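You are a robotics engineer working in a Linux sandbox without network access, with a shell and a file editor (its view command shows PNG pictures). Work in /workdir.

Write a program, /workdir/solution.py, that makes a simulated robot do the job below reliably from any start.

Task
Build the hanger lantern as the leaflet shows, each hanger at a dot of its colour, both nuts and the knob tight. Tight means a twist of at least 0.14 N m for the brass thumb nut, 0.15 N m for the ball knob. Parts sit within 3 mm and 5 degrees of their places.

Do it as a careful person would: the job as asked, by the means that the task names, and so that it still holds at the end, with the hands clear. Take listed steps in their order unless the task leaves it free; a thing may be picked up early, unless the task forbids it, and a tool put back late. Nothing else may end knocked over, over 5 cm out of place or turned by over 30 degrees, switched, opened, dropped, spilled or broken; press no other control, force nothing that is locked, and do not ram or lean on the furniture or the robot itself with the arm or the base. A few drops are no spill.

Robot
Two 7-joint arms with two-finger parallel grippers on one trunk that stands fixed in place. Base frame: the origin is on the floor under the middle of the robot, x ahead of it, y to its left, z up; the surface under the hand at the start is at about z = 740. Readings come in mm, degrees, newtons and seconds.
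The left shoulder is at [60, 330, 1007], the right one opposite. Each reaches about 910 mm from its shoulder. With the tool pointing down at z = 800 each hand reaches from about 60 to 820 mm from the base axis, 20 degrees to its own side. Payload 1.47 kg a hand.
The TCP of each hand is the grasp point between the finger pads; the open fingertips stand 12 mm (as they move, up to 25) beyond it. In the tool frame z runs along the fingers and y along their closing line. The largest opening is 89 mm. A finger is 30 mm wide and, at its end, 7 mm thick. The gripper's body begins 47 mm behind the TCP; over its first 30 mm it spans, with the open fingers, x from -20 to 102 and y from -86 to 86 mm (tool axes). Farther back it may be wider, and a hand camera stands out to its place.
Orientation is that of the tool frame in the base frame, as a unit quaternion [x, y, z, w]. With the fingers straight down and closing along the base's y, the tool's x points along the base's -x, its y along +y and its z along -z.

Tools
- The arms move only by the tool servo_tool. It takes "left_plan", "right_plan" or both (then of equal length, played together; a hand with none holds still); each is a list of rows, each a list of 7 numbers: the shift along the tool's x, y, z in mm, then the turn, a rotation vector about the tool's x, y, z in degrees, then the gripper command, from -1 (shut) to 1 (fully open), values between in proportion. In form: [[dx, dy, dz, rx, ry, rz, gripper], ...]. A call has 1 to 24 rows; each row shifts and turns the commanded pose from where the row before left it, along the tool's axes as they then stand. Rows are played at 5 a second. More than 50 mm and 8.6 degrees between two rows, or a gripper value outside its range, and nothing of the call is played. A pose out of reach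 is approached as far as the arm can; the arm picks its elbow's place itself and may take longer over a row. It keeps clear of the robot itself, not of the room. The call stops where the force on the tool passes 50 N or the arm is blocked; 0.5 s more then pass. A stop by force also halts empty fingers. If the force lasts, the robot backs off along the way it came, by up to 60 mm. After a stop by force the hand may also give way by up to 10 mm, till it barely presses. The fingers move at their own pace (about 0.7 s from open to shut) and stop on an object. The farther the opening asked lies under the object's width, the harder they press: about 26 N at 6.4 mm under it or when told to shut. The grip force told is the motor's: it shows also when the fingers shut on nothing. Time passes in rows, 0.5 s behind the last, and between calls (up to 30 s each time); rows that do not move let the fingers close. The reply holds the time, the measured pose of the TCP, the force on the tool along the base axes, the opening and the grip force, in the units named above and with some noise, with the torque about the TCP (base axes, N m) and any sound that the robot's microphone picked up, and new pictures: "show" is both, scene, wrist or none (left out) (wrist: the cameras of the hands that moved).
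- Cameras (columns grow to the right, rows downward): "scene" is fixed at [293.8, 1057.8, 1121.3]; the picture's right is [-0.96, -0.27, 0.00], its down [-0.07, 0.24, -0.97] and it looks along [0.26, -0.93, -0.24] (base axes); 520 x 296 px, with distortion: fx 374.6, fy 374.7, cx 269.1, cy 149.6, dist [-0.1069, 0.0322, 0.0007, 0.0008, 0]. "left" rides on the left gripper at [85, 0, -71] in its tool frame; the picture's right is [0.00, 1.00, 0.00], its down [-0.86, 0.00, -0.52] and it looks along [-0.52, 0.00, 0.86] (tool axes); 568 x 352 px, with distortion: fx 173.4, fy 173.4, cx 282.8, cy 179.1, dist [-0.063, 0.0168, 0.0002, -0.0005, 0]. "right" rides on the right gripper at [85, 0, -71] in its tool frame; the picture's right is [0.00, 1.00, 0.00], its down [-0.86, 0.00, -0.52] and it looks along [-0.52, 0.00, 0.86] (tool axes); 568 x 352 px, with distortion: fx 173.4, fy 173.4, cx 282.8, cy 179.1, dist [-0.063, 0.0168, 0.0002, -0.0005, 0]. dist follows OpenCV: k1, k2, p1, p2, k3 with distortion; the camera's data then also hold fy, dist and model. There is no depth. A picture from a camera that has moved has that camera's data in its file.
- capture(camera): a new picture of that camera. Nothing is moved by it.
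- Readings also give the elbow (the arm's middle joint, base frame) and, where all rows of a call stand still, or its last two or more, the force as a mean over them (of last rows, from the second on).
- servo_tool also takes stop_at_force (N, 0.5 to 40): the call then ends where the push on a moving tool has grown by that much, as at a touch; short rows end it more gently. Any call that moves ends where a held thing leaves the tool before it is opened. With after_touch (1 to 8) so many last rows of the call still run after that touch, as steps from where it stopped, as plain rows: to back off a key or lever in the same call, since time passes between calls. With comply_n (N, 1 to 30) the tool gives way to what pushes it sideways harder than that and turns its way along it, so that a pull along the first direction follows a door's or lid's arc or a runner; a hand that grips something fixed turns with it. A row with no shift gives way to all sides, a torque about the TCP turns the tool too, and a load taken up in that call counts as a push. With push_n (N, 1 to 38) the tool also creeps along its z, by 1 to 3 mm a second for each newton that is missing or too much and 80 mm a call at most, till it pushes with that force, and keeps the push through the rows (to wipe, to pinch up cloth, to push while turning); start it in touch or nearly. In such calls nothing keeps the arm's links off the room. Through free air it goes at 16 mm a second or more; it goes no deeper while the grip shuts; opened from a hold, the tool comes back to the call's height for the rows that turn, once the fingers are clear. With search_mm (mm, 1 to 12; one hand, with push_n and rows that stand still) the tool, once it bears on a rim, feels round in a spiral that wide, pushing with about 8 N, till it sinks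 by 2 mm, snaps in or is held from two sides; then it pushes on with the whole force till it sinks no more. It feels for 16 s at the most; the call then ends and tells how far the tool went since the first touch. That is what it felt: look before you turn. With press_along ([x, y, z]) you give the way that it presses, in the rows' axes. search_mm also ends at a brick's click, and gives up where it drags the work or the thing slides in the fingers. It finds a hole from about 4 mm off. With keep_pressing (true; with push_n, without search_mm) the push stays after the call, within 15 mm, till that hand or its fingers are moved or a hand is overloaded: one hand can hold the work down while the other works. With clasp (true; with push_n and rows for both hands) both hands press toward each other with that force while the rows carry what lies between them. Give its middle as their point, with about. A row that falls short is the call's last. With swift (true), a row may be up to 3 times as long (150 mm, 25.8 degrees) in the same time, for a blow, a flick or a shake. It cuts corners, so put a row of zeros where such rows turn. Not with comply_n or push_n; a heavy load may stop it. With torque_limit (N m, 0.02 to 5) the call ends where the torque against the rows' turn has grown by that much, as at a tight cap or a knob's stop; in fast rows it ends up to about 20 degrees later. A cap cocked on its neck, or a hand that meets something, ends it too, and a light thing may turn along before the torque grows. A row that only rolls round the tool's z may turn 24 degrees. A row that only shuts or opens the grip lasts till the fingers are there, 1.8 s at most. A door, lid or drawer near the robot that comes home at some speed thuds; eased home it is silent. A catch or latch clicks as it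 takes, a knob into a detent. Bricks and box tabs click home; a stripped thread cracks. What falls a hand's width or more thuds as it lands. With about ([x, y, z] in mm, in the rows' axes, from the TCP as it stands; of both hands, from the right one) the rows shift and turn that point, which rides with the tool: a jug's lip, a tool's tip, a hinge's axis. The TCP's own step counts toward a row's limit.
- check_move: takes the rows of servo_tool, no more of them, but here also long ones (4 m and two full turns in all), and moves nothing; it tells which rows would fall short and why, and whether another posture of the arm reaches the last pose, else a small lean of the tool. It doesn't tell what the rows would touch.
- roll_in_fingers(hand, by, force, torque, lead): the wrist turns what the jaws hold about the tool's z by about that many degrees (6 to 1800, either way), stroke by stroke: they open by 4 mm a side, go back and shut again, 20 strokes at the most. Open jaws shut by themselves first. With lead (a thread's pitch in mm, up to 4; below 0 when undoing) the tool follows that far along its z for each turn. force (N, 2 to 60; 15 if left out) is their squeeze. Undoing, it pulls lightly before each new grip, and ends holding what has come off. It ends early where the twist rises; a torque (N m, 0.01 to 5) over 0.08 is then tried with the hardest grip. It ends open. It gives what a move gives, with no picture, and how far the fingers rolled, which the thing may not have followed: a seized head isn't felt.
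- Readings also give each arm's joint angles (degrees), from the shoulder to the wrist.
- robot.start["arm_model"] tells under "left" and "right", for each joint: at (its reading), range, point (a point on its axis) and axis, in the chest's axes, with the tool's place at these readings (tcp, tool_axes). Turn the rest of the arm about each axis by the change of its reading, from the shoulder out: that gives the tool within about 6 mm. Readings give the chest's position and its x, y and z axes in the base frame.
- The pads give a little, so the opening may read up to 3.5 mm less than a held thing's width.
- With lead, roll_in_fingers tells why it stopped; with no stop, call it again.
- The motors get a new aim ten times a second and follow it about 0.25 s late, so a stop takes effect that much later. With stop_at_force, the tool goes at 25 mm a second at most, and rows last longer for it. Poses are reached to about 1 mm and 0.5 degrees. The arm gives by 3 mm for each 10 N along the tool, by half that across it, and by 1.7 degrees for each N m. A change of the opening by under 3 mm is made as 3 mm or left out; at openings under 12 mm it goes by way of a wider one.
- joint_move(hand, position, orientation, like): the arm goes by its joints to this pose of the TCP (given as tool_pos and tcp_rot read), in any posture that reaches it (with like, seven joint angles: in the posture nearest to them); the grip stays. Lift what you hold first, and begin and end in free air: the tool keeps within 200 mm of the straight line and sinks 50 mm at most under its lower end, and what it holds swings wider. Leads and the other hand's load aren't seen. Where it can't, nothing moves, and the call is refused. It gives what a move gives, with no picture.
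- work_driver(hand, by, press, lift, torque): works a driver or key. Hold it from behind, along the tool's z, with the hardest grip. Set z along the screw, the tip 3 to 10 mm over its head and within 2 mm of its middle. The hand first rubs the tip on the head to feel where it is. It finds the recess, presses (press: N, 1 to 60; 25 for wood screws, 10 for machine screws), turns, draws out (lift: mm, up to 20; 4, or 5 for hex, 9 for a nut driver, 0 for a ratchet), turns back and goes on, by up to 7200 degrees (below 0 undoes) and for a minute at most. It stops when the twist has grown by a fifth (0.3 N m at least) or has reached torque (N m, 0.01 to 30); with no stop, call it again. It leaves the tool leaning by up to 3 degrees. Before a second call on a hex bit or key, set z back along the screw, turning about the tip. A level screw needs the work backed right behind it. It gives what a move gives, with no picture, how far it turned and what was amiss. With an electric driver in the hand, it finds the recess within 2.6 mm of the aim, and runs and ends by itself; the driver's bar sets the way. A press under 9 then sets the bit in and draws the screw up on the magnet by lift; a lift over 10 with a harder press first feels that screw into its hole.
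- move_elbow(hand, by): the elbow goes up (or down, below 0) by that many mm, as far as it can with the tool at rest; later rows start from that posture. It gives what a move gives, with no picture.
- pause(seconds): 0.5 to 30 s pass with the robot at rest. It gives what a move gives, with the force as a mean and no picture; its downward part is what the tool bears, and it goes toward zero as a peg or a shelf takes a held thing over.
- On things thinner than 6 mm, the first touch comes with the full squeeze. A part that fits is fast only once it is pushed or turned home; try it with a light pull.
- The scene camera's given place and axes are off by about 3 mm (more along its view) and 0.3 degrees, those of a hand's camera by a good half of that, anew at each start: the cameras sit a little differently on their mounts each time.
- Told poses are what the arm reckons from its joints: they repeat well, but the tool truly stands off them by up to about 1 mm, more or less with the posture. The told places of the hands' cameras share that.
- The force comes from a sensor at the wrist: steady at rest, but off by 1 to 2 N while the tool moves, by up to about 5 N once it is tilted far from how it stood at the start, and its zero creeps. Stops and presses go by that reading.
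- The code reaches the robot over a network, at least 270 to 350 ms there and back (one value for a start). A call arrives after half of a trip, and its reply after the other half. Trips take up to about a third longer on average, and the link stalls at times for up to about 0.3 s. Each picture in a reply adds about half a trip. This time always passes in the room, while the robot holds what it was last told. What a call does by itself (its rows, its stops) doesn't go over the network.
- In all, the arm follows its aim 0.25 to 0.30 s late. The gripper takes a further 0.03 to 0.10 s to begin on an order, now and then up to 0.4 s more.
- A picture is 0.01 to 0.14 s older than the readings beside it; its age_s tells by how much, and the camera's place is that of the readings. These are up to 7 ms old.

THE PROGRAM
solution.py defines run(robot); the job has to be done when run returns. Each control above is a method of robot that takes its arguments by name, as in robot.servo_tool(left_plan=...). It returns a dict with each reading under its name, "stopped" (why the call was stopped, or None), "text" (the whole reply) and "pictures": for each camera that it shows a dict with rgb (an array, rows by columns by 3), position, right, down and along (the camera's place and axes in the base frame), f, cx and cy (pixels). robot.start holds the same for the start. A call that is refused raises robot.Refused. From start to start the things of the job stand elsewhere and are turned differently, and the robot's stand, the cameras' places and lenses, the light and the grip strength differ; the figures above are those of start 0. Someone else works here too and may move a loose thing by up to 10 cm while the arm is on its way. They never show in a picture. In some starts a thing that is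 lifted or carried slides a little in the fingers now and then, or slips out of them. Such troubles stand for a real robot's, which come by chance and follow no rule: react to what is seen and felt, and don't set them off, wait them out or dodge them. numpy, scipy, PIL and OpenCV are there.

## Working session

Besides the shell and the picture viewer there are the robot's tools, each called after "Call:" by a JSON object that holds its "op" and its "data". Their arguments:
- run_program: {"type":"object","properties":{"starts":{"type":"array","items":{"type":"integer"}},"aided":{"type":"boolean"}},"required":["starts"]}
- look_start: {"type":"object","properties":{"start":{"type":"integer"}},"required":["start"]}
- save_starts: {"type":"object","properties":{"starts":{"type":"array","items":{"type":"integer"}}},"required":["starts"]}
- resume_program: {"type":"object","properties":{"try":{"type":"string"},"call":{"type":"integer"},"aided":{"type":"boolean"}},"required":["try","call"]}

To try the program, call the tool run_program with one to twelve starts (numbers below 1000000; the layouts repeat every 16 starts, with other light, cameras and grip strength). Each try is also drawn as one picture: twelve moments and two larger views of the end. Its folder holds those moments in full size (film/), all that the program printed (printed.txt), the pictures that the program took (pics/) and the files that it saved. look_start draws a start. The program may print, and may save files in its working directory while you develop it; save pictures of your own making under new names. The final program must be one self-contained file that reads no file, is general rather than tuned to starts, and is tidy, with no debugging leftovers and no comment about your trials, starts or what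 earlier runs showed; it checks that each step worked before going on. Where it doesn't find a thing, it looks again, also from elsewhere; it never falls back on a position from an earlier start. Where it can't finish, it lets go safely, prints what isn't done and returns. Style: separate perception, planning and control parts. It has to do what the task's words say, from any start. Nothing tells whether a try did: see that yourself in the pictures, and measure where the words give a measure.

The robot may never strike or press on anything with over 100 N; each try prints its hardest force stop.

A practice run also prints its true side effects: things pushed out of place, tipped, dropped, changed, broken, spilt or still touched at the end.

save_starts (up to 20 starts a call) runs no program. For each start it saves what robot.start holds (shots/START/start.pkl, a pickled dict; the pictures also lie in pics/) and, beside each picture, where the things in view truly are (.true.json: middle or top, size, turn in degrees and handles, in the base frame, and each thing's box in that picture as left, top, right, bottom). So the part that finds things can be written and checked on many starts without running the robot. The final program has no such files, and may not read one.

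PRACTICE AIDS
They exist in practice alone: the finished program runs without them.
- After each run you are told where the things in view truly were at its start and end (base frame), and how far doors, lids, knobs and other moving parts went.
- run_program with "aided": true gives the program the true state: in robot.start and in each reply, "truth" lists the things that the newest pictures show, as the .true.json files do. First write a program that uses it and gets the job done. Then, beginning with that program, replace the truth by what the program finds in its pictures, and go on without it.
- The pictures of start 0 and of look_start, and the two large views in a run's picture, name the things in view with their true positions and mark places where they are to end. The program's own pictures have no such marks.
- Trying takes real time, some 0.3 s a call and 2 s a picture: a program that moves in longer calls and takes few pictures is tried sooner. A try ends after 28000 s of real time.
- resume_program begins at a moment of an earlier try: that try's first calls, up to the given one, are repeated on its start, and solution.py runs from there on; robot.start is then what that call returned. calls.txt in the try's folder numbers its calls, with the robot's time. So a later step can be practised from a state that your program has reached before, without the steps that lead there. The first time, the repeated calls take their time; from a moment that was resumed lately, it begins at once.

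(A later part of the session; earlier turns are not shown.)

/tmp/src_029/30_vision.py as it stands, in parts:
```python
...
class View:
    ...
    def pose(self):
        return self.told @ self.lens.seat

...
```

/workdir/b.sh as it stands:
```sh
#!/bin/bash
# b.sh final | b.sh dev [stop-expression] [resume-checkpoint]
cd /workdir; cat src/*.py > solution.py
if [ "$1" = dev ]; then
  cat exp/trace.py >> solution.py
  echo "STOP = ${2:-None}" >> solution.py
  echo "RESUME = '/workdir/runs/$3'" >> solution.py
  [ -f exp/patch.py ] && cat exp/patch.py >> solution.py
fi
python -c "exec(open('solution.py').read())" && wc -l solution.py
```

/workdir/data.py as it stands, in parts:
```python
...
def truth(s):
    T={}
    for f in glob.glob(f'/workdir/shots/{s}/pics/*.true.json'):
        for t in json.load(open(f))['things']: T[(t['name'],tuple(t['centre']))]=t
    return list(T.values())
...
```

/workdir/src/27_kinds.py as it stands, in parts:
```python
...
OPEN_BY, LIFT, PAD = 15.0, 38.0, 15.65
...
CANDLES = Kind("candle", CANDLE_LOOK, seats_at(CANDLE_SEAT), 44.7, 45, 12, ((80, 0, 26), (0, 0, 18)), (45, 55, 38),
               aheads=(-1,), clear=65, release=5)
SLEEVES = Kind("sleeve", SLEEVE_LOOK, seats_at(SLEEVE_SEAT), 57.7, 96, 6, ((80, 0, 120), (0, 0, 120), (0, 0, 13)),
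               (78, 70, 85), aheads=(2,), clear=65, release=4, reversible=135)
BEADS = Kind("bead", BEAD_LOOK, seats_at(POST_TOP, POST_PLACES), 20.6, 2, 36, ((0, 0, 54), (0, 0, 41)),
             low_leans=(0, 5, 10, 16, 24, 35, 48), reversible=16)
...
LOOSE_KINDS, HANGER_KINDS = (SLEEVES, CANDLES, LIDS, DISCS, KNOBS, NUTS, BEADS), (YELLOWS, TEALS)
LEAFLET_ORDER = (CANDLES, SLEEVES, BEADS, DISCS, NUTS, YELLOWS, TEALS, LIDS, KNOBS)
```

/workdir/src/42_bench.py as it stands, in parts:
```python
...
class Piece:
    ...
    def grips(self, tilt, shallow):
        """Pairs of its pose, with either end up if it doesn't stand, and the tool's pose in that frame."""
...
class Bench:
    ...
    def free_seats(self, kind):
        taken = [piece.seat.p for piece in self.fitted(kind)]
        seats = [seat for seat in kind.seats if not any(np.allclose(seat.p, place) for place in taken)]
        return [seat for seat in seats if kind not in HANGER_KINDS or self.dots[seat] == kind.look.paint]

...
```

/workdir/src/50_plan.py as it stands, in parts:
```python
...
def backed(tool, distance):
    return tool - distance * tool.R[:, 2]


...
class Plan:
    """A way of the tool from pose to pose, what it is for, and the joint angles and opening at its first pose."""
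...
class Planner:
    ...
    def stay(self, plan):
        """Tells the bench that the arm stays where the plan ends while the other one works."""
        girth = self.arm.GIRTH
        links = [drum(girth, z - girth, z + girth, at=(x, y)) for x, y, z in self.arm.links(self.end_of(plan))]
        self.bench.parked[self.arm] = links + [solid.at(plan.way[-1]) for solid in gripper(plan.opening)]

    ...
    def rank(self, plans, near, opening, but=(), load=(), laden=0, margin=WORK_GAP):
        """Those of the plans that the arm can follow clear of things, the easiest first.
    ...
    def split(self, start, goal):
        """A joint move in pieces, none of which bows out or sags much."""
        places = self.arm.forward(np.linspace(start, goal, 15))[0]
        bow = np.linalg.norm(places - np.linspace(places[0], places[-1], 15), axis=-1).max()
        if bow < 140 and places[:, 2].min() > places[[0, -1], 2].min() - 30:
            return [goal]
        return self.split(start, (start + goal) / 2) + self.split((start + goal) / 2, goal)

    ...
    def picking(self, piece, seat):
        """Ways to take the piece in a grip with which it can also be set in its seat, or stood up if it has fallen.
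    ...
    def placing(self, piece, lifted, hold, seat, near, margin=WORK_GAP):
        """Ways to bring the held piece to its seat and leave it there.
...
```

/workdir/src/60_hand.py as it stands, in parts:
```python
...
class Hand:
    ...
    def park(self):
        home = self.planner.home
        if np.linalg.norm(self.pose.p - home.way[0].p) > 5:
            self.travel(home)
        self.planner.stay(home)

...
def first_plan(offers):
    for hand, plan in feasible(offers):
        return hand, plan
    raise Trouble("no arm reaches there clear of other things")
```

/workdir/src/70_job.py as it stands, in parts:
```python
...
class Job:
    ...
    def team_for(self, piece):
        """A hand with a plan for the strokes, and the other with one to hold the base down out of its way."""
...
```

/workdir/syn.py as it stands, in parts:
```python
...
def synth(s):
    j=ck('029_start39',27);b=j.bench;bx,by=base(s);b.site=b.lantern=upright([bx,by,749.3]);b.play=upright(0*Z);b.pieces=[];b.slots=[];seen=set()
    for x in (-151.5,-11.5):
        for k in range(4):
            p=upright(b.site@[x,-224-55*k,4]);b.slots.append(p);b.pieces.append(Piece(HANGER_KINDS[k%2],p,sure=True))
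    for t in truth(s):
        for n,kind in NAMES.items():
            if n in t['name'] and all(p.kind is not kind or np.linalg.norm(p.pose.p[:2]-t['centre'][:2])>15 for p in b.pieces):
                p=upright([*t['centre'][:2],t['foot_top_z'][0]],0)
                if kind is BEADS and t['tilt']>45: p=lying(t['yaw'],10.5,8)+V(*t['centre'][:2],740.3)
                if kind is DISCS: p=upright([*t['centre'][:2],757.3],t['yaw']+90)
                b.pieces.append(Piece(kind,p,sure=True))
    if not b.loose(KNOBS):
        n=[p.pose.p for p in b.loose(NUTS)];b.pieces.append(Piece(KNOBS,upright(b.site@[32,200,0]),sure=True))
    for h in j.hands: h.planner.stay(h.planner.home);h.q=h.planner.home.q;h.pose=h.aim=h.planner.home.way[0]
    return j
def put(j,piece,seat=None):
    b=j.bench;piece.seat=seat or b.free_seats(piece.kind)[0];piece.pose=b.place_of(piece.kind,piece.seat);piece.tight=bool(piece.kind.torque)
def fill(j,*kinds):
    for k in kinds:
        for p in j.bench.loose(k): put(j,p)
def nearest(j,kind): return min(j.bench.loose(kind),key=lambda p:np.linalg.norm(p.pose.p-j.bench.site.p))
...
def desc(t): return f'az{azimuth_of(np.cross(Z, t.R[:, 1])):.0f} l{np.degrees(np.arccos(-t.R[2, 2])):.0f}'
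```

```bash
cd /workdir && cat src/27_kinds.py src/32_find.py src/34_track.py
```

```text
@dataclass(frozen=True, eq=False)
class Look:
    """How a kind of part is told in pictures."""

    shape: Shape
    paint: str
    spots: np.ndarray                     # points of the part that show its paint
    lies: tuple = (upright(0 * Z),)       # the ways it may rest on a level top
    sketch: Shape = None                  # an outline that all these have in common, on the first one's level
    doubt: tuple = (3, 3, 3, 0.01, 0.01, 0.01)
    key: Shape = None                     # edges that tell its turn where the outline doesn't
    brass: tuple = ()                     # points of a brass fitting on it
    least: float = 0.3                    # the likeness from which on it counts as seen


def lying(azimuth, height, middle, tilt=90):
    """A part on its side, with the point that far along its axis at the height."""
    axes = rot(Z, azimuth) @ rot(Y, tilt)
    return Pose(height * Z - axes @ (middle * Z), axes)


def toppled(look, height, step, tilts=(90,), **changes):
    """The look of a round part that may also rest at these tilts, with its middle at this height."""
    middle = look.shape.middle[2]
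    lies = (*look.lies, *[lying(azimuth, height, middle, tilt) for tilt in tilts for azimuth in range(0, 360, step)])
    spots = ring(0.6 * height, middle)[:, 0]
    return replace(look, **{"spots": spots, "lies": lies, "doubt": (3, 3, 3, 0.01, 0.01, 3), **changes})


SLOPES = (np.eye(3), *[rot(heading(azimuth), 11) for azimuth in range(0, 360, 60)])
BASE_LOOK = Look(BASE, "wood", ring(45, BASE_TOP)[:, 0], tuple(upright(0 * Z, yaw) for yaw in range(0, 180, 5)),
                 Shape((ring(89, BASE_TOP), ring(30.1, BASE_TOP))), (3, 3, 3, 0.01, 0.01, 3))
CANDLE_LOOK = Look(CANDLE, "cream", ring(14, 94)[:, 0])
SLEEVE_LOOK = Look(SLEEVE, "pale", ring(27, 130)[:, 0])
BEAD_LOOK = Look(BEAD, "wood", ring(6, 12)[:, 0],
                 tuple(pose + level * Z for level in (0, TABLE_LEVEL)
                       for pose in (upright(0 * Z), *[lying(azimuth, 10.5, 8) for azimuth in range(0, 180, 20)])),
                 Shape(balls=((10.5, 5, (-20, 20)),)))
NUT_LOOK = Look(NUT, "brass", ring(6.5, 11)[:, 0])
DISC_LOOK = Look(DISC, "wood", ring(35, DISC_TOP)[:, 0],
                 tuple(Pose(7 * Z, slope @ rot(Z, yaw)) for yaw in (0, 11, 22, 34) for slope in SLOPES),
                 Shape((ring(75, DISC_TOP, step=9), ring(12, HUB_TOP), ring(12, DISC_TOP)), DISC.posts),
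                 (3, 3, 5, 5, 5, 6), DISC_HOLES)
LID_LOOK = Look(LID, "pale", ring(45, 14)[:, 0], doubt=(3, 3, 3, 2, 2, 0.01))
KNOB_LOOK = Look(KNOB, "teal", ring(6, 24)[:, 0])
HANGER_LOOKS = [Look(HANGER, paint, lines((0, 0, 250), (0, 0, 222), (40, 0, 160), step=12)[:, 0],
                     (upright(HANGER_SEAT * Z),), doubt=(3, 3, 0.6, 1.2, 1.2, 3)) for paint in ("yellow", "teal")]
FALLEN_LOOKS = {
    CANDLE_LOOK: toppled(CANDLE_LOOK, 22.3, 12), SLEEVE_LOOK: toppled(SLEEVE_LOOK, 29.1, 12),
    NUT_LOOK: toppled(replace(NUT_LOOK, lies=(upright(0 * Z), lying(0, 6, 6, 180))), 9.9, 24, least=0.13),
    KNOB_LOOK: toppled(KNOB_LOOK, 13.7, 30, (72, 96, 120, 144, 168), sketch=Shape(balls=((13.7, 15, (-20, 40)),)),
                       doubt=(3, 3, 3, 3, 3, 3), brass=np.concatenate([ring(5.5, 0), ring(7.4, 3)])[:, 0]),
    LID_LOOK: replace(LID_LOOK, lies=tuple(Pose(7 * Z, slope) for slope in SLOPES), doubt=(3, 3, 5, 5, 5, 0.01))}

OPEN_BY, LIFT, PAD = 15.0, 38.0, 15.65
SPANNER_GAP, SPANNER_TRAIL, SPANNER_SLACK = 74.0, 33.0, 12.0
ALL_ROUND = tuple(range(0, 360, 15))


@dataclass(frozen=True, eq=False)
class Kind:
    """How a kind of part is taken and set in its seat."""

    name: str
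    look: Look
    seats: tuple                          # in the lantern's frame
    width: float                          # what the fingers read on it
    floor: float                          # how low on it the fingertips go
    entry: float                          # how far over its seat it meets what guides it in
    stops: tuple                          # where to look on the way in: behind, to the right of and over the seat
    leans: tuple = (0, 5, 10, 16, 24, 35)         # how far the fingers may lean from upright to take it
    low_leans: tuple = (55, 35, 48, 62, 40, 28)   # the same when it lies on its side
    sides: tuple = ALL_ROUND              # the azimuths at which it can be gripped
    turns: tuple = ALL_ROUND              # the turns with which it fits its seat
    aheads: tuple = (8,)                  # how far past its axis leaning fingers may go
    clear: float = 45.0                   # how far back along the fingers the hand is clear of it
    release: float = 6.0                  # how much the fingers open to let it go
    shy: float = 0.0                      # how far the hand moves to its right meanwhile
    covers: bool = False                  # whether it hides the lantern from the camera once it is over its seat
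    reversible: float = 0.0               # its height, if either end may be up
    slimmest: float = 0.0                 # the least that the fingers read on it, if that differs from grip to grip
    torque: float = 0.0                   # what makes it tight, if it has a thread

    @property
    def shape(self):
        return self.look.shape

    @property
    def count(self):
        return 4 if self.shape is HANGER else len(self.seats)

    @property
    def small(self):
        return max(solid.half.max() for solid in self.shape.solids) < 20

    @property
    def viewed_from(self):
        """How far off a camera sees it best."""
        return 170 if self.small else 360 if self.shape is HANGER else 230

    @property
    def waist(self):
        """Where along its axis it is taken when it doesn't stand."""
        return self.floor + 6

    @property
    def rest(self):
        """How far over its seat it comes to rest when it is set down."""
        return self.entry - THREAD_LEAD_IN if self.torque else 0.0

    @property
    def seated(self):
        """The height over its seat under which it has gone in."""
        return self.rest + 1.2 if self.torque else 3.3

    def load(self, hold):
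        return [solid.at(hold) for solid in self.shape.solids]

    def reversed(self, pose):
        return pose @ Pose(self.reversible * Z, rot(X, 180))

    def grip(self, azimuth, tilt, ahead=8):
        """The tool's pose in the part's frame."""
        axes = lean(azimuth, tilt)
        tip = np.clip(0.4 * tilt, -8, ahead) * heading(azimuth) + (self.floor + PAD * abs(axes[2, 0])) * Z
        return Pose(tip - fingertip(self.width) * axes[:, 2], axes)


def seats_at(height, places=(0,)):
    return tuple(upright([0, y, height]) for y in places)


SOCKETS = tuple(upright(HANGER_RADIUS * heading(station) + HANGER_SEAT * Z, station) for station in STATIONS)
CANDLES = Kind("candle", CANDLE_LOOK, seats_at(CANDLE_SEAT), 44.7, 45, 12, ((80, 0, 26), (0, 0, 18)), (45, 55, 38),
               aheads=(-1,), clear=65, release=5)
SLEEVES = Kind("sleeve", SLEEVE_LOOK, seats_at(SLEEVE_SEAT), 57.7, 96, 6, ((80, 0, 120), (0, 0, 120), (0, 0, 13)),
               (78, 70, 85), aheads=(2,), clear=65, release=4, reversible=135)
BEADS = Kind("bead", BEAD_LOOK, seats_at(POST_TOP, POST_PLACES), 20.6, 2, 36, ((0, 0, 54), (0, 0, 41)),
             low_leans=(0, 5, 10, 16, 24, 35, 48), reversible=16)
DISCS = Kind("disc", DISC_LOOK, seats_at(DISC_SEAT), 24.1, 11, 20, ((100, 0, 36), (0, 0, 25)), turns=(0, 180),
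             clear=65, covers=True)
NUTS = Kind("nut", NUT_LOOK, seats_at(DISC_SEAT + DISC_TOP, POST_PLACES), 19.9, 2, 11.4, ((0, 0, 30), (0, 0, 16)),
            torque=0.14)
YELLOWS, TEALS = (Kind(f"{look.paint} hanger", look, SOCKETS, 15.9, 229.6, 24, ((0, 60, LIFT), (0, 22, 31), (0, 0, 30)),
                       (20, 26, 14, 32), (58, 45, 70, 33, 22, 11, 0), (90,), (0,), aheads=(7, -3), clear=40, release=4.5,
                       shy=2, reversible=HANGER_LENGTH, slimmest=7.0)
                  for look in HANGER_LOOKS)
LIDS = Kind("lid", LID_LOOK, seats_at(LID_SEAT), 31.9, 17, 32, ((105, 0, 56), (0, 0, 51), (0, 0, 47)), covers=True)
KNOBS = Kind("knob", KNOB_LOOK, seats_at(KNOB_SEAT), 27.0, 11, 10, ((0, 0, 28), (0, 0, 15)), torque=0.15)

LOOSE_KINDS, HANGER_KINDS = (SLEEVES, CANDLES, LIDS, DISCS, KNOBS, NUTS, BEADS), (YELLOWS, TEALS)
LEAFLET_ORDER = (CANDLES, SLEEVES, BEADS, DISCS, NUTS, YELLOWS, TEALS, LIDS, KNOBS)


def calibrate(views, base):
    """A camera's true seat, from views of the fingers and of the base. Also gives the base's pose."""
    openings = sorted({round(view.gap / 8) for view in views})
    fingers = {(side, opened): finger_shape(side, opened) for side in (-1, 1) for opened in (False, True)}

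    def scene(numbers):
        lens, place, things = Lens(nudged(upright(0 * Z), numbers)), nudged(base, numbers[6:12]), []
        for view, sag in zip(views, numbers[12 + len(openings):].reshape(-1, 3)):
            view = view.through(lens)
            inner = (view.gap / 2 + 0.45 if view.gap > 3 else -0.7) + numbers[12 + openings.index(round(view.gap / 8))]
            things.append((view, BASE, place + sag, ()))
            things += [(view, fingers[side, view.gap > 20], view.tool @ upright([0, side * inner, fingertip(view.gap)]),
                        None) for side in (-1, 1)]
        return things

    doubt = [1.7, 1.7, 2.5, 0.2, 0.2, 0.2, 4, 4, 4, 0.05, 0.05, 2] + [0.2] * len(openings) + [0.5] * 3 * len(views)
    numbers = adjust(scene, doubt, (6, 4, 3, 2, 1.5))
    return Lens(nudged(upright(0 * Z), numbers)), nudged(base, numbers[6:12])


FAINT, LIKELY, CERTAIN = 0.12, 0.3, 0.45
SOFT_UNDERSIDE = 0.1                      # how much less of its outline a nut shows when it is upside down
PAINTS = {"wood": ((0.17, -0.29), (0.25, -0.35), (0.33, -0.6), (0.25, -0.22)), "pale": ((0.02, -0.08),),
          "yellow": ((0.0, -0.33), (0.04, -0.55), (0.15, -0.85), (0.3, -1.3)), "teal": ((-0.35, -0.04), (-1.2, 0.0))}
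BLENDS = {"cream": ("pale", "wood"), "brass": ("yellow",)}


def painted(colours, paint, slack):
    """Which of the colours are, within the slack, as near to the paint as to any other. Brass may also glare white."""
    tints = np.log((colours[..., [0, 2]] + 8) / (colours[..., [1]] + 8))
    off = {name: np.linalg.norm(tints[..., None, :] - samples, axis=-1).min(-1) for name, samples in PAINTS.items()}
    shown = np.min([off[name] for name in BLENDS.get(paint, [paint])], 0) <= np.min(list(off.values()), 0) + slack
    return shown | (paint == "brass") & (colours.min(-1) > 227)


def paint_share(views, points, paint, others=()):
    colours = np.concatenate([view.colours(points[~hidden(view.pose.p, points, others, 1)]) for view in views])
    return painted(colours, paint, 0.05).sum() / (len(colours) + 1)


def likeness(views, look, pose, others=()):
    """How surely the pictures show the part at this pose, from 0 to 1."""
    share = paint_share(views, pose @ look.spots, look.paint, others)
    return support(views, look.shape, pose, others) * min(1.0, 2 * share)


def settle(views, look, place, others=()):
    """The part's pose near a place on a level top, in the way of resting that fits best."""
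    middle = look.shape.middle

    def paint_merit(pose):
        if not len(look.brass):
            return 0.0
        return 0.3 * paint_share(views, pose @ look.brass, "brass", [look.shape.bulk[-1].at(pose)])

    def merit(pose, guess):
        afloat = max(abs((pose @ middle - guess @ middle)[2]) - 2, 0)
        flipped = look.paint == "brass" and pose.tilt > 135
        return support(views, look.shape, pose, others) + paint_merit(pose) + SOFT_UNDERSIDE * flipped - 0.03 * afloat

    def refined(guesses):
        return max([(fit(views, look.shape, guess, look.doubt, others), guess) for guess in guesses],
                   key=lambda pair: merit(*pair))[0]

    guesses = [look.lies[0] + place]
    if len(look.lies) > 1:
        plain, *rest = [scan(views, look.shape, lie + place, 12, 1.5, 0.6, tile=16)[:1] for lie in look.lies]
        rest = sorted(sum(rest, []), key=lambda peak: -peak[0] - paint_merit(peak[1]))
        guesses = [pose for _, pose in plain + rest[:3]] or guesses
    best = refined(guesses)
    if best.tilt > 45:
        turned = [best.turned(rot(Z, yaw), best @ middle) for yaw in range(0, 360, 4)]
        best = refined([max(turned, key=lambda pose: merit(pose, best))])
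    turned = [best @ upright(0 * Z, yaw) for yaw in (0, 45, 90, 135)]
    return max(turned, key=lambda pose: support(views, look.key, pose)) if look.key else best


def search(views, look, middle, span, count=1, others=(), allowed=np.any):
    """Up to so many scores and poses of the part at allowed places round the middle, on its level, the surest first."""
    outlines = [(look.sketch, upright(look.lies[0].p))] if look.sketch else [(look.shape, lie) for lie in look.lies]
    peaks = [(score, peak, peak.p - lie.p) for shape, lie in outlines
             for score, peak in scan(views, shape, lie + middle, span, 3, 1.2)]
    peaks = (pair for _, *pair in sorted(peaks, key=first, reverse=True)
             if paint_share(views, pair[0] @ look.spots, look.paint) > 0.3 and allowed(pair[1]))
    found = []
    for peak, place in islice(peaks, 60):
        heart = peak @ look.spots.mean(0)
        taken = [*others, *[solid.at(pose) for _, pose in found for solid in look.shape.solids]]
        if (all(solid.distance(heart) > 4 for solid in taken)
                and paint_share(views, peak @ look.spots, look.paint, others) > 0.3):
            pose = settle(views, look, place, others)
            apart = all(solid.distance(pose @ look.spots.mean(0)) > 4 for solid in taken)
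            found.append((apart * likeness(views, look, pose, others), pose))
        if len(found) > count + 2 or sum(score > CERTAIN for score, _ in found) >= count:
            break
    return sorted([pair for pair in found if pair[0] > look.least], key=first, reverse=True)[:count]


def paint_map(view, paint, others):
    """For each pixel, 1 on the paint and down to -1 far from it; 0 where a known thing may be in the way."""
    clear = cv2.erode(view.clear_of(others), np.ones((5, 5))) * view.free
    shown = painted(cv2.GaussianBlur(view.rgb, (0, 0), 0.8), paint, 0.0) * clear > 0
    shown = cv2.morphologyEx(shown.astype(np.uint8), cv2.MORPH_OPEN, np.ones((2, 2)))
    nearness = cv2.GaussianBlur(np.maximum(1 - cv2.distanceTransform(1 - shown, cv2.DIST_L2, 3) / 5, -1), (0, 0), 1.0)
    return np.where(clear > 0, nearness, np.maximum(nearness, 0))


def search_fallen_hanger(views, look, middle, span, others):
    """The score and pose, if any, of a hanger that lies or leans in any way round a point of the board.

    Many guesses each feel their way to where the spine lies on the paint; the best are then fitted to the edges.
    """
    random, maps = np.random.default_rng(0), [paint_map(view, look.paint, others) for view in views]

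    def merit(points):
        shown = np.mean([sample(field, view.project(points)) for view, field in zip(views, maps)], 0)
        height = points[..., 2] - middle[2]
        return (shown - 0.0005 * height - 0.1 * np.maximum(TABLE_LEVEL - height, 0)).mean(-1)

    def spines(places, axes):
        return places[:, None] + HANGER_SPINE @ axes.swapaxes(1, 2)

    def turns(spread):
        return Rotation.from_rotvec(random.normal(size=(len(spread), 3)) * spread[:, None], degrees=True).as_matrix()

    points = middle + random.uniform((-span, -span, 0), (span, span, 1), (30000, 3)) ** [1, 1, 4] * [1, 1, 230]
    points = np.repeat(points[np.argsort(-merit(points[:, None]))[:500]], 50, 0)
    axes = Rotation.from_euler("z", random.uniform(0, 360, (len(points), 1)), degrees=True).as_matrix()
    axes = turns(random.choice([5, 5, 15, 60], len(points))) @ axes @ rot(X, 90)
    places = points - np.einsum("nij,nj->ni", axes, random.choice(HANGER_SPINE, len(points)))
    merits = merit(spines(places, axes))
    for count, rounds in ((600, 40), (60, 150)):
        best = np.argsort(-merits)[:count]
        places, axes, merits = places[best], axes[best], merits[best]
        for _ in range(rounds):
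            spread = random.choice([0.5, 1.5, 4, 10], count)
            turn, pivots = turns(spread), spines(places, axes)[:, random.integers(len(HANGER_SPINE))]
            moved = pivots + np.einsum("nij,nj->ni", turn, places - pivots) + random.normal(size=(count, 3)) * spread[:, None]
            scores = merit(spines(moved, turn @ axes))
            better = scores > merits
            places[better], axes[better], merits[better] = moved[better], (turn @ axes)[better], scores[better]
    poses = [fit(views, HANGER, Pose(places[i], axes[i]), (3, 3, 3, 2, 2, 2), others) for i in np.argsort(-merits)[:6]]
    score, pose = max([(likeness(views, replace(look, spots=HANGER_SPINE), pose, others), pose) for pose in poses], key=first)
    return [(score, pose)] if score > LIKELY else []


def track_lantern(views, bench, held=(), turns=(0,)):
    """The lantern's pose and its disc's play, near what the bench has or turned from that by one of the turns."""
    parts = [(BASE, None, bench.things([BASE]))]
    parts += [(piece.kind.shape, piece.seat, bench.things([piece])) for piece in bench.fitted(DISCS, LIDS)]

    def scene(lantern, play):
        return [(view, shape, lantern @ play @ seat if seat else lantern, [*others, *held])
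                for view in views for shape, seat, others in parts]

    def fitted(turn):
        def poses(numbers):
            return (nudged(upright(bench.lantern.p, bench.lantern.yaw + turn), numbers),
                    nudged(bench.play, np.insert(numbers[6:], 2, [0, 0, 0])))

        doubt = (1.5, 1.5, 0.8, 0.2, 0.2, 1.5, 0.3, 0.3, 0.3)
        return poses(adjust(lambda numbers: scene(*poses(numbers)), doubt, (5, 3, 2, 1.5)))

    return max(map(fitted, turns), key=lambda pair: sum(support([view], *rest) for view, *rest in scene(*pair)))


def track_hold(view, kind, hold, others):
    """The held part's pose in the tool frame, and whether it has left the given one.

    Between the pads it may slide, mostly down, and swing about the closing line.
    """
    pads = (fingertip(kind.width) - 10) * Z
    down = unit(view.tool.R[2] * [-1, 0, -1])
    ways = np.array([np.cross(Y, down), Y, down]).T
    sag, sway = (0.25, 0.7) if kind.small else (1.0, 2.0)

    def fitted(guess, doubt):
        def moved(numbers):
            return (guess.turned(rot(numbers[3:6], 1), pads) + ways @ numbers[:3]) @ upright(0 * Z, numbers[6])

        pose = moved(adjust(lambda numbers: [(view, kind.shape, view.tool @ moved(numbers), others)],
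                            (*doubt, 0.3, sway, 0.3, 2), (4, 3, 2, 1.5)))
        aside, _, drop = (pose @ (hold.inv @ pads) - pads) @ ways
        return support([view], kind.shape, view.tool @ pose, others) - 0.03 * aside ** 2 - 0.0025 * abs(drop) / sag, pose

    shifts = np.array(list(product(sag * np.linspace(-3, 3, 5), [0], np.arange(-4.5, 25 * sag + 6, 1.5)))) @ ways.T
    grain, guesses = view.blurred(1.0), []
    for swing in np.arange(-5, 5.1, 0.5) * sway:
        swung = hold.turned(rot(Y, swing), pads)
        marks = carried(visible(view, kind.shape, view.tool @ swung, None), view.tool @ swung)
        pixels = view.project(marks[:, 0] + shifts[:, None] @ view.tool.R.T)
        scores = view.agreement(pixels, view.across(marks[:, 0], marks[:, 1])[1], grain).mean(-1)
        guesses.append((scores.max() - 0.002 * abs(swing), swung + shifts[scores.argmax()]))
    firm = fitted(hold, (0.7, 0.15, sag))
    slid = max([fitted(guess, (0.4, 0.15, 1)) for _, guess in sorted(guesses, key=first)[-3:]], key=first)
    return (slid[1], True) if slid[0] > firm[0] + 0.08 else (firm[1], False)


def dot_paints(views, base):
    """The paint of the dot at each of the base's stations. Yellow and teal take turns, and yellow is the redder."""
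    dots = base @ [DOT_RADIUS * heading(station) + BASE_TOP * Z for station in STATIONS]
    colours = [np.concatenate([view.colours(dots[start::2]) for view in views]) + 8 for start in (0, 1)]
    even, odd = (np.median(np.log(some[:, 0] / some[:, 2])) for some in colours)
    if not abs(even - odd) > 0.15:
        raise Trouble("the colours of the dots are not clear")
    return 4 * (["yellow", "teal"] if even > odd else ["teal", "yellow"])
```

```bash
cd /workdir && nproc && cat > t45.py <<'E'
from syn import *
import sys,time
from multiprocessing import Pool
def one(s):
    j=synth(s);b=j.bench;out=[f'L{s}']
    for kind in LEAFLET_ORDER:
        for i in range(kind.count):
            piece=nearest(j,kind)
            if kind in HANGER_KINDS:
                put(j,piece);continue
            seat=b.free_seats(kind)[0];t=time.time()
            try:
                hand,plan=first_plan((h,h.planner.picking(piece,seat)) for h in j.hands)
                out.append(f'{kind.name[:3]}:{hand.side[0]}{desc(plan.way[1]).split()[1]}c{plan.cost:.0f}')
            except Trouble: out.append(f'{kind.name}:NONE')
            put(j,piece,seat)
            if kind.torque:
                try:
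                    for h in j.hands: h.park=lambda h=h: h.planner.stay(h.planner.home)
                    r=j.team_for(piece);out.append(f'[{r[0].side[0]}{desc(r[1].way[1]).split()[1]} {r[1].aim[1]}]')
                    for h in j.hands: h.park()
                except Trouble: out.append('[NOTEAM]')
    return ' '.join(out)
with Pool(4) as p:
    for r in p.imap(one,STARTS): print(r,flush=True)
E
./b.sh dev None && time timeout 550 python t45.py
```

```text
2
2359 solution.py
L1 can:ll45c23 sle:ll78c36 bea:ll0c9 bea:ll0c15 dis:ll0c11 nut:ll0c12 [ll0 120] nut:ll0c9 [ll0 120] lid:ll0c4 kno:ll0c4 [ll0 240]
L2 can:ll55c21 sle:ll78c24 bea:ll0c10 bea:ll0c11 dis:ll0c7 nut:ll0c12 [ll0 120] nut:ll0c9 [ll0 120] lid:ll0c5 kno:ll5c8 [ll0 240]
L4 can:ll55c21 sle:ll78c22 bea:ll5c12 bea:ll0c11 dis:ll5c8 nut:ll10c19 [ll4 96] nut:ll0c10 [ll0 120] lid:ll5c7 kno:ll5c18 [ll4 120]
L5 can:ll55c23 sle:ll78c26 bea:ll0c10 bead:NONE dis:ll0c9 nut:ll0c10 [ll0 120] nut:ll0c11 [ll0 120] lid:ll0c4 kno:ll0c5 [ll0 240]
L6 can:ll45c21 sle:ll78c23 bea:ll16c25 bead:NONE dis:ll16c15 nut:ll35c39 [rl0 120] nut:ll10c22 [ll8 96] lid:ll16c14 kno:ll24c19 [rl8 72]
L7 can:ll45c25 sle:ll78c40 bea:ll0c14 bea:ll0c12 dis:ll0c6 nut:ll0c9 [ll0 120] nut:ll0c9 [ll0 120] lid:ll0c4 kno:ll0c5 [ll0 240]
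L8 can:ll45c25 sle:ll78c40 bea:ll0c12 bead:NONE dis:ll0c6 nut:ll0c10 [ll0 120] nut:ll0c9 [ll0 120] lid:ll0c4 kno:ll0c5 [ll0 240]
L10 can:ll55c21 sle:ll78c26 bea:ll5c12 bea:ll0c9 dis:ll0c12 nut:ll5c16 [rl0 120] nut:llnanc11 [ll0 120] lid:ll0c7 kno:ll5c10 [rl0 240]
L11 can:ll55c22 sle:ll78c22 bea:ll5c12 bea:ll0c9 dis:ll5c7 nut:ll10c19 [ll4 96] nut:ll0c10 [ll0 120] lid:ll5c7 kno:ll5c18 [ll4 120]
L13 can:ll55c22 sle:ll78c22 bea:ll5c11 bea:llnanc10 dis:ll5c8 nut:ll10c19 [ll4 96] nut:ll0c10 [ll0 120] lid:ll5c7 kno:ll5c18 [ll4 120]
L14 can:ll45c25 sle:ll78c40 bea:ll0c11 bea:ll0c15 dis:llnanc7 nut:ll0c9 [ll0 120] nut:ll0c9 [ll0 120] lid:ll0c4 kno:ll0c5 [ll0 240]
L15 can:ll55c21 sle:ll78c26 bea:ll5c12 bea:ll0c11 dis:llnanc11 nut:ll5c17 [rl0 120] nut:ll0c9 [ll0 120] lid:ll0c7 kno:ll5c10 [rl0 240]/workdir/syn.py:31: RuntimeWarning: invalid value encountered in arccos
  def desc(t): return f'az{azimuth_of(np.cross(Z, t.R[:, 1])):.0f} l{np.degrees(np.arccos(-t.R[2, 2])):.0f}'
/workdir/syn.py:31: RuntimeWarning: invalid value encountered in arccos
  def desc(t): return f'az{azimuth_of(np.cross(Z, t.R[:, 1])):.0f} l{np.degrees(np.arccos(-t.R[2, 2])):.0f}'
/workdir/syn.py:31: RuntimeWarning: invalid value encountered in arccos
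  def desc(t): return f'az{azimuth_of(np.cross(Z, t.R[:, 1])):.0f} l{np.degrees(np.arccos(-t.R[2, 2])):.0f}'

real	3m25.278s
user	6m26.580s
sys	0m3.343s
```

```bash
cd /workdir && cat > t46.py <<'E'
from syn import *
for s in (5,6,8):
    for t in truth(s):
        if 'bead' in t['name']: print(s,t['centre'],t['yaw'],t['tilt'],t['foot_top_z'])
    j=synth(s);b=j.bench;fill(j,CANDLES,SLEEVES);put(j,nearest(j,BEADS));p=nearest(j,BEADS);print(p.pose.p,p.pose.R[:,2],p.standing,p.upside_down)
E
python t46.py; grep -h "bead" runs/028_start37/log.txt | head -30; grep -A12 "add bead" runs/028_start37/log.txt | grep "PLAN\|SEARCH\|^      0"; cat src/25_parts.py | sed -n 1,116p
```

```text
5 [451.0, 124.0, 757.0] 96.0 0 [749.0, 765.0]
5 [359.0, 284.0, 750.0] 91.0 90 [738.0, 763.0]
[359.14 276.   750.8 ] [-0.02  1.    0.  ] False False
6 [852.0, 120.0, 750.0] -94.0 90 [738.0, 763.0]
6 [505.0, 58.0, 757.0] 160.0 0 [749.0, 765.0]
[852.56 127.98 750.8 ] [-0.07 -1.    0.  ] False False
8 [456.0, 317.0, 757.0] 129.0 0 [749.0, 765.0]
8 [359.0, 284.0, 750.0] -89.0 90 [736.0, 765.0]
[358.86 292.   750.8 ] [ 0.02 -1.    0.  ] False False


# ======================================================================================================
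# The kit and the gripper. A part's origin is the middle of its underside.
# ======================================================================================================

STATIONS = 22.5 + 45 * np.arange(8)
POST_PLACES = (-46.0, 46.0)
BASE_TOP, POST_TOP, ROD_TIP = 28.0, 206.0, 242.0
DISC_SEAT, DISC_TOP, HUB_TOP, STUD_TIP = 222.0, 8.6, 34.0, 66.0
HANGER_RADIUS, HANGER_SEAT, HANGER_LENGTH = 69.5, 4.0, 250.0
DOT_RADIUS = 82.1
CANDLE_SEAT, SLEEVE_SEAT, LID_SEAT, KNOB_SEAT = 16.0, 22.0, 244.0, 278.0
PITCH, THREAD_LEAD_IN = 1.0, 4.0


def round_about(marks):
    return np.concatenate([carried(marks, upright(0 * Z, angle)) for angle in STATIONS])


def hanger_shape():
    def mirrored(points):
        return points + [(x, HANGER_LENGTH - z) for x, z in points[::-1]]

    def on_faces(points):
        return [lines(*[(x, y, z) for x, z in points], step=8) for y in (-4.8, 4.8)]

    def strut(a, b):
        a, b = np.insert(a, 1, 0.0), np.insert(b, 1, 0.0)
        return Solid(Pose((a + b) / 2, pointing(unit(b - a))), np.array([5, 4.8, np.linalg.norm(b - a) / 2]))

    edges = on_faces(mirrored([(7.7, 6), (7.7, 24), (46.2, 87.5), (58, 101), (73.5, 112), (81, 119.5), (82.8, 124.9)]))
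    edges += on_faces(mirrored([(-0.3, 35), (54, 124.9)]))
    bulk = [box((54, 73), (-4.8, 4.8), (112, 138)), box((73, 82.5), (-4.8, 4.8), (120, 130))]
    for end, inward in ((0, 1), (HANGER_LENGTH, -1)):
        edges += on_faces([(-7.7, end + 6 * inward), (-7.7, end + 31 * inward)])
        edges.append(lines(*[(5.3 * x, 4.7 * y, end + 0.3 * inward)
                             for x, y in ((-1, -1), (1, -1), (1, 1), (-1, 1), (-1, -1))], step=2))
        bulk += [box((-7.7, 7.7), (-4.8, 4.8), (end + inward, end + 32 * inward)),
                 strut((3.8, end + 29 * inward), (59.0, end + 120 * inward))]
    return Shape(tuple(edges), (drum(3.3, 32, 218, at=(-4.5, 0)),), bulk=tuple(bulk))


BASE = Shape(
    (ring(89, BASE_TOP), ring(30.1, BASE_TOP), round_about(ring(4.8, BASE_TOP, at=(DOT_RADIUS, 0))),
     round_about(lines(*[(x, y, BASE_TOP) for x, y in ((75, -5.3), (59.6, -5.3), (59.6, 5.3), (75, 5.3))])),
     *[ring(5.9, POST_TOP, at=(0, y)) for y in POST_PLACES], *[ring(1.8, ROD_TIP, at=(0, y)) for y in POST_PLACES]),
    (*[drum(5.9, BASE_TOP, POST_TOP, at=(0, y)) for y in POST_PLACES],
     *[drum(2.6, POST_TOP, ROD_TIP - 1, at=(0, y)) for y in POST_PLACES]),
    bulk=(drum(89, 0, BASE_TOP),))
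CANDLE = Shape((ring(22.3, 100), ring(19, 100), ring(22.3, 0)), (drum(22.3, 0, 100),), bulk=(drum(4, 100, 114),))
SLEEVE = Shape((ring(29.1, 135), ring(26.7, 135), ring(29.1, 0)), (drum(29.1, 0, 135),))
BEAD = Shape(balls=((10.6, 8, (-0.3, 16.3)),), mouths=((3.3, 16, 1), (6.8, 16, 1), (3.3, 0, -1), (6.8, 0, -1)),
             bulk=(drum(6.5, 0, 16), drum(9.5, 5, 11)))
NUT = Shape((ring(9.15, 12, step=2.5), ring(9.9, 3.8, step=2.5), ring(7.1, 0, step=1.5)), (drum(9.9, 3.8, 11.2),),
            mouths=((3.2, 12, 1), (3.2, 0, -1)), bulk=(drum(7.1, 0, 3.8),))
DISC = Shape(
    (round_about(lines(*[(x, y, DISC_TOP) for x, y in (
        (70.1, -29), (74.5, -7.3), (70.5, -5.6), (58.5, -5.6), (58.5, 5.6), (70.5, 5.6), (74.5, 7.3), (70.1, 29))],
        step=6)), ring(12, HUB_TOP), ring(12, DISC_TOP), ring(1.9, STUD_TIP)),
    (drum(12, DISC_TOP, HUB_TOP), drum(2.6, HUB_TOP, STUD_TIP - 1)), bulk=(drum(75, 0, DISC_TOP),))
DISC_HOLES = Shape(tuple(ring(3.5, DISC_TOP, at=(0, y)) for y in POST_PLACES), bulk=DISC.posts)
HANGER = hanger_shape()
HANGER_SPINE = np.concatenate([lines((0, 0, end), (0, 0, 28 + 0.776 * end), (68, 0, 125), step=14)[:, 0] for end in (0, 250)]
                              + [lines((-4.5, 0, 32), (-4.5, 0, 218))[:, 0]])
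HANGER_LIMBS = np.concatenate([lines((-4.5, 0, 45), (-4.5, 0, 205), step=30)] + [
    lines((3.8, 0, 125 + 96 * way), (59, 0, 125 + 5 * way), step=25) for way in (-1, 1)])
LID = Shape((ring(79.5, 13.6), ring(67.6, 13.6), ring(83.7, 0.4), ring(15.3, 33), ring(3.1, 33)),
            (drum(15.3, 15, 33),), bulk=(drum(79, 2, 13.6), drum(83.5, 0, 1)))
KNOB = Shape((ring(7.4, 0.3, step=2.5),), (drum(7.4, 0, 7),), ((13.7, 19, (9, 40)),), ((3.2, 0, -1),),
             (drum(6, 7, 31), drum(11, 11, 27)))

# What stands round the jig, in the frame of the base as it is found.
TABLE_LEVEL = -9.0
JIG = [box((91, 105), (-52, 52), (0, 16)).at(upright(0 * Z, yaw)) for yaw in (0, 90, 180, 270)]
RAILS = [box((x - 6, x + 6), (268, 430), (0, 8)) for x in (-135, -65)]
RACK = box((-22, 22), (-36, 36), (-HANGER_SEAT, 24))
TABLE = box((-225, 700), (-700, 900), (-70, TABLE_LEVEL))
BOARD = box((-190, 160), (-450, 440), (TABLE_LEVEL, 0))
LEAFLET = box((0, 170), (110, 550), (0, 340)).at(Pose(np.array([215, 0, TABLE_LEVEL]), rot(Y, 30)))
SHELF_FRONT = -595.0
SHELVES = box((-900, -200), (-1200, SHELF_FRONT), (-700, 1200))
WHOLE_AREA = box((-450, 350), (-600, 600), (0, 258))
PARTS_AREA, RACKS_AREA = box((-250, 210), (30, 540), (0, 140)), box((-210, 110), (-440, -190), (0, 258))

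# A hand's camera in the tool frame.
MOUNT = Pose(np.array([85.05, 0, -70.3]), rot(Y, -31.16) @ rot(Z, 90))
FULLY_OPEN = 89.0


def fingertip(gap):
    """How far the fingertips stand beyond the TCP."""
    return np.sqrt(55 ** 2 - (gap / 2 - 9) ** 2) - 30.0


def gripper(gap):
    """The gripper in the tool frame: fingers first, the camera's housing last."""
    tip, inner = fingertip(gap), gap / 2
    solids = []
    for side in (-1, 1):
        solids += [box((-15.5, 15.5), side * (inner + np.array([0, 7.3])), (tip - 42, tip)),
                   box((-8, 8), side * (inner + np.array([7, 14.3])), (tip - 42, tip - 11)),
                   box((-12, 12), side * (inner + np.array([5, 24])), (tip - 60, tip - 38)),
                   box((-12, 12), (side * 10, side * (52 + 0.38 * gap)), (-70, tip - 55))]
    return solids + [box((-20, 38), (-52, 52), (-150, -47)), box((-55, -20), (-17, 17), (-117, -80)),
                     box((-38, 38), (-38, 38), (-170, -90)), box((38, 90), (-13, 13), (-130, -85)),
                     box((72, 102), (-13, 13), (-95, -62))]


def finger_shape(side, opened):
    """The edges of one finger that a hand's camera sees. The origin is the middle of the pad's end."""
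    strokes = [((15.65, 2.5, -1.9), (15.65, 6.3, -1.9)), ((15.65, 6.85, -3), (15.65, 6.85, -14)),
               ((7.6, 9, -11), (7.6, 13, -11)), ((7.6, 13.85, -12), (7.6, 13.85, -29))]
    if opened:
        strokes += [((13, 0, -0.3), (-13, 0, -0.3)), ((-15.65, 0, -5), (-15.65, 0, -35))]
    return Shape(tuple(lines(*np.array(stroke) * [1, side, 1], step=1.5) for stroke in strokes))
```

```bash
cd /workdir && ls runs | tail -22; for r in runs/028_start37 runs/023_start21 runs/023_start24 runs/023_start22; do echo $r; grep -n "bead" $r/log.txt | head -12; done; cat > t46.py <<'E'
from syn import *
import time
for s in (5,6):
    j=synth(s);b=j.bench;fill(j,CANDLES,SLEEVES);put(j,nearest(j,BEADS));p=nearest(j,BEADS);seat=b.free_seats(BEADS)[0]
    P=j.left.planner;kind=BEADS
    for shallow in (0,2.5):
      for tilt in kind.low_leans:
        plans = [Plan([backed(frame @ grip, kind.clear), frame @ grip, frame @ grip + LIFT * Z], (frame, grip)) for frame, grip in p.grips(tilt, shallow)]
        r=P.rank(plans,P.home.q,kind.width+OPEN_BY,but=[p])
        print(s,shallow,tilt,len(plans),len(r),[(desc(k.way[1]),round(k.cost),len(P.placing(p,k.aim[0]+LIFT*Z,k.aim[1].inv,seat,k.q))) for k in r[:4]])
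E
python t46.py
```

```text
023_start20
023_start21
023_start22
023_start23
023_start24
023_start25
023_start26
023_start27
023_start29
023_start31
027_start17
027_start22
027_start25
027_start29
028_start34
028_start37
028_start39
028_start42
029_start34
029_start38
029_start39
029_start45
runs/028_start37
runs/023_start21
147:Stopped, as no candle is to be seen. Not done: 1 x candle not fitted, 1 x sleeve not fitted, 2 x bead not fitted, 1 x disc not fitted, 2 x nut not fitted, 4 x yellow hanger not fitted, 4 x teal hanger not fitted, 1 x lid not fitted, 1 x knob not fitted.
runs/023_start24
164:== #81 187s add bead
172:== #84 196s add bead
180: - #88 202s take bead
183:     measure bead [456.3 317.2 749.9] y-0.0 t0.0 d [ 0.5 -0.   0.5] like 0.50
184:       truth wooden bead [456.0, 317.0, 757.0] 129.0 0 [749.0, 765.0]
191:       truth wooden bead [456.0, 317.0, 795.0] 128.0 0 [787.0, 803.0]
199:       truth wooden bead [567.0, 60.0, 1015.0] 98.0 0 [1007.0, 1023.0]
204:       truth wooden bead [566.0, 60.0, 1002.0] 98.0 0 [994.0, 1010.0]
212: - #104 235s confirm bead 0
215:     measure bead [566.7  60.1 955.3] y-30.4 t0.1 d [0.4 0.6 0.4] like 0.30
216:       truth wooden bead [567.0, 60.0, 963.0] 98.0 0 [955.0, 971.0]
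217:== #105 235s add bead
runs/023_start22
161:== #79 180s add bead
172: - #86 192s take bead
175:     measure bead [505.4  58.2 750.5] y0.0 t0.0 d [0.6 0.  0.5] like 0.50
176:       truth wooden bead [505.0, 58.0, 757.0] 160.0 0 [749.0, 765.0]
183:       truth wooden bead [505.0, 57.0, 795.0] 160.0 0 [787.0, 803.0]
191:       truth wooden bead [667.0, -91.0, 1015.0] 130.0 0 [1007.0, 1023.0]
196:       truth wooden bead [667.0, -90.0, 1003.0] 130.0 0 [994.0, 1011.0]
204: - #102 228s confirm bead 0
207:     measure bead [667.3 -90.5 955.9] y-30.1 t0.1 d [-0.5  0.2  0.2] like 0.26
208:       truth wooden bead [667.0, -91.0, 963.0] 130.0 0 [955.0, 971.0]
209:== #103 228s add bead
272: - #142 360s take bead
5 0 0 8 0 []
5 0 5 4 0 []
5 0 10 4 0 []
5 0 16 4 0 []
5 0 24 4 0 []
5 0 35 4 0 []
5 0 48 4 0 []
5 2.5 0 8 0 []
5 2.5 5 4 0 []
5 2.5 10 4 0 []
5 2.5 16 4 0 []
5 2.5 24 4 0 []
5 2.5 35 4 0 []
5 2.5 48 4 0 []
6 0 0 8 0 []
6 0 5 4 0 []
6 0 10 4 0 []
6 0 16 4 0 []
6 0 24 4 0 []
6 0 35 4 0 []
6 0 48 4 0 []
6 2.5 0 8 0 []
6 2.5 5 4 0 []
6 2.5 10 4 0 []
6 2.5 16 4 0 []
6 2.5 24 4 0 []
6 2.5 35 4 0 []
6 2.5 48 4 0 []
```

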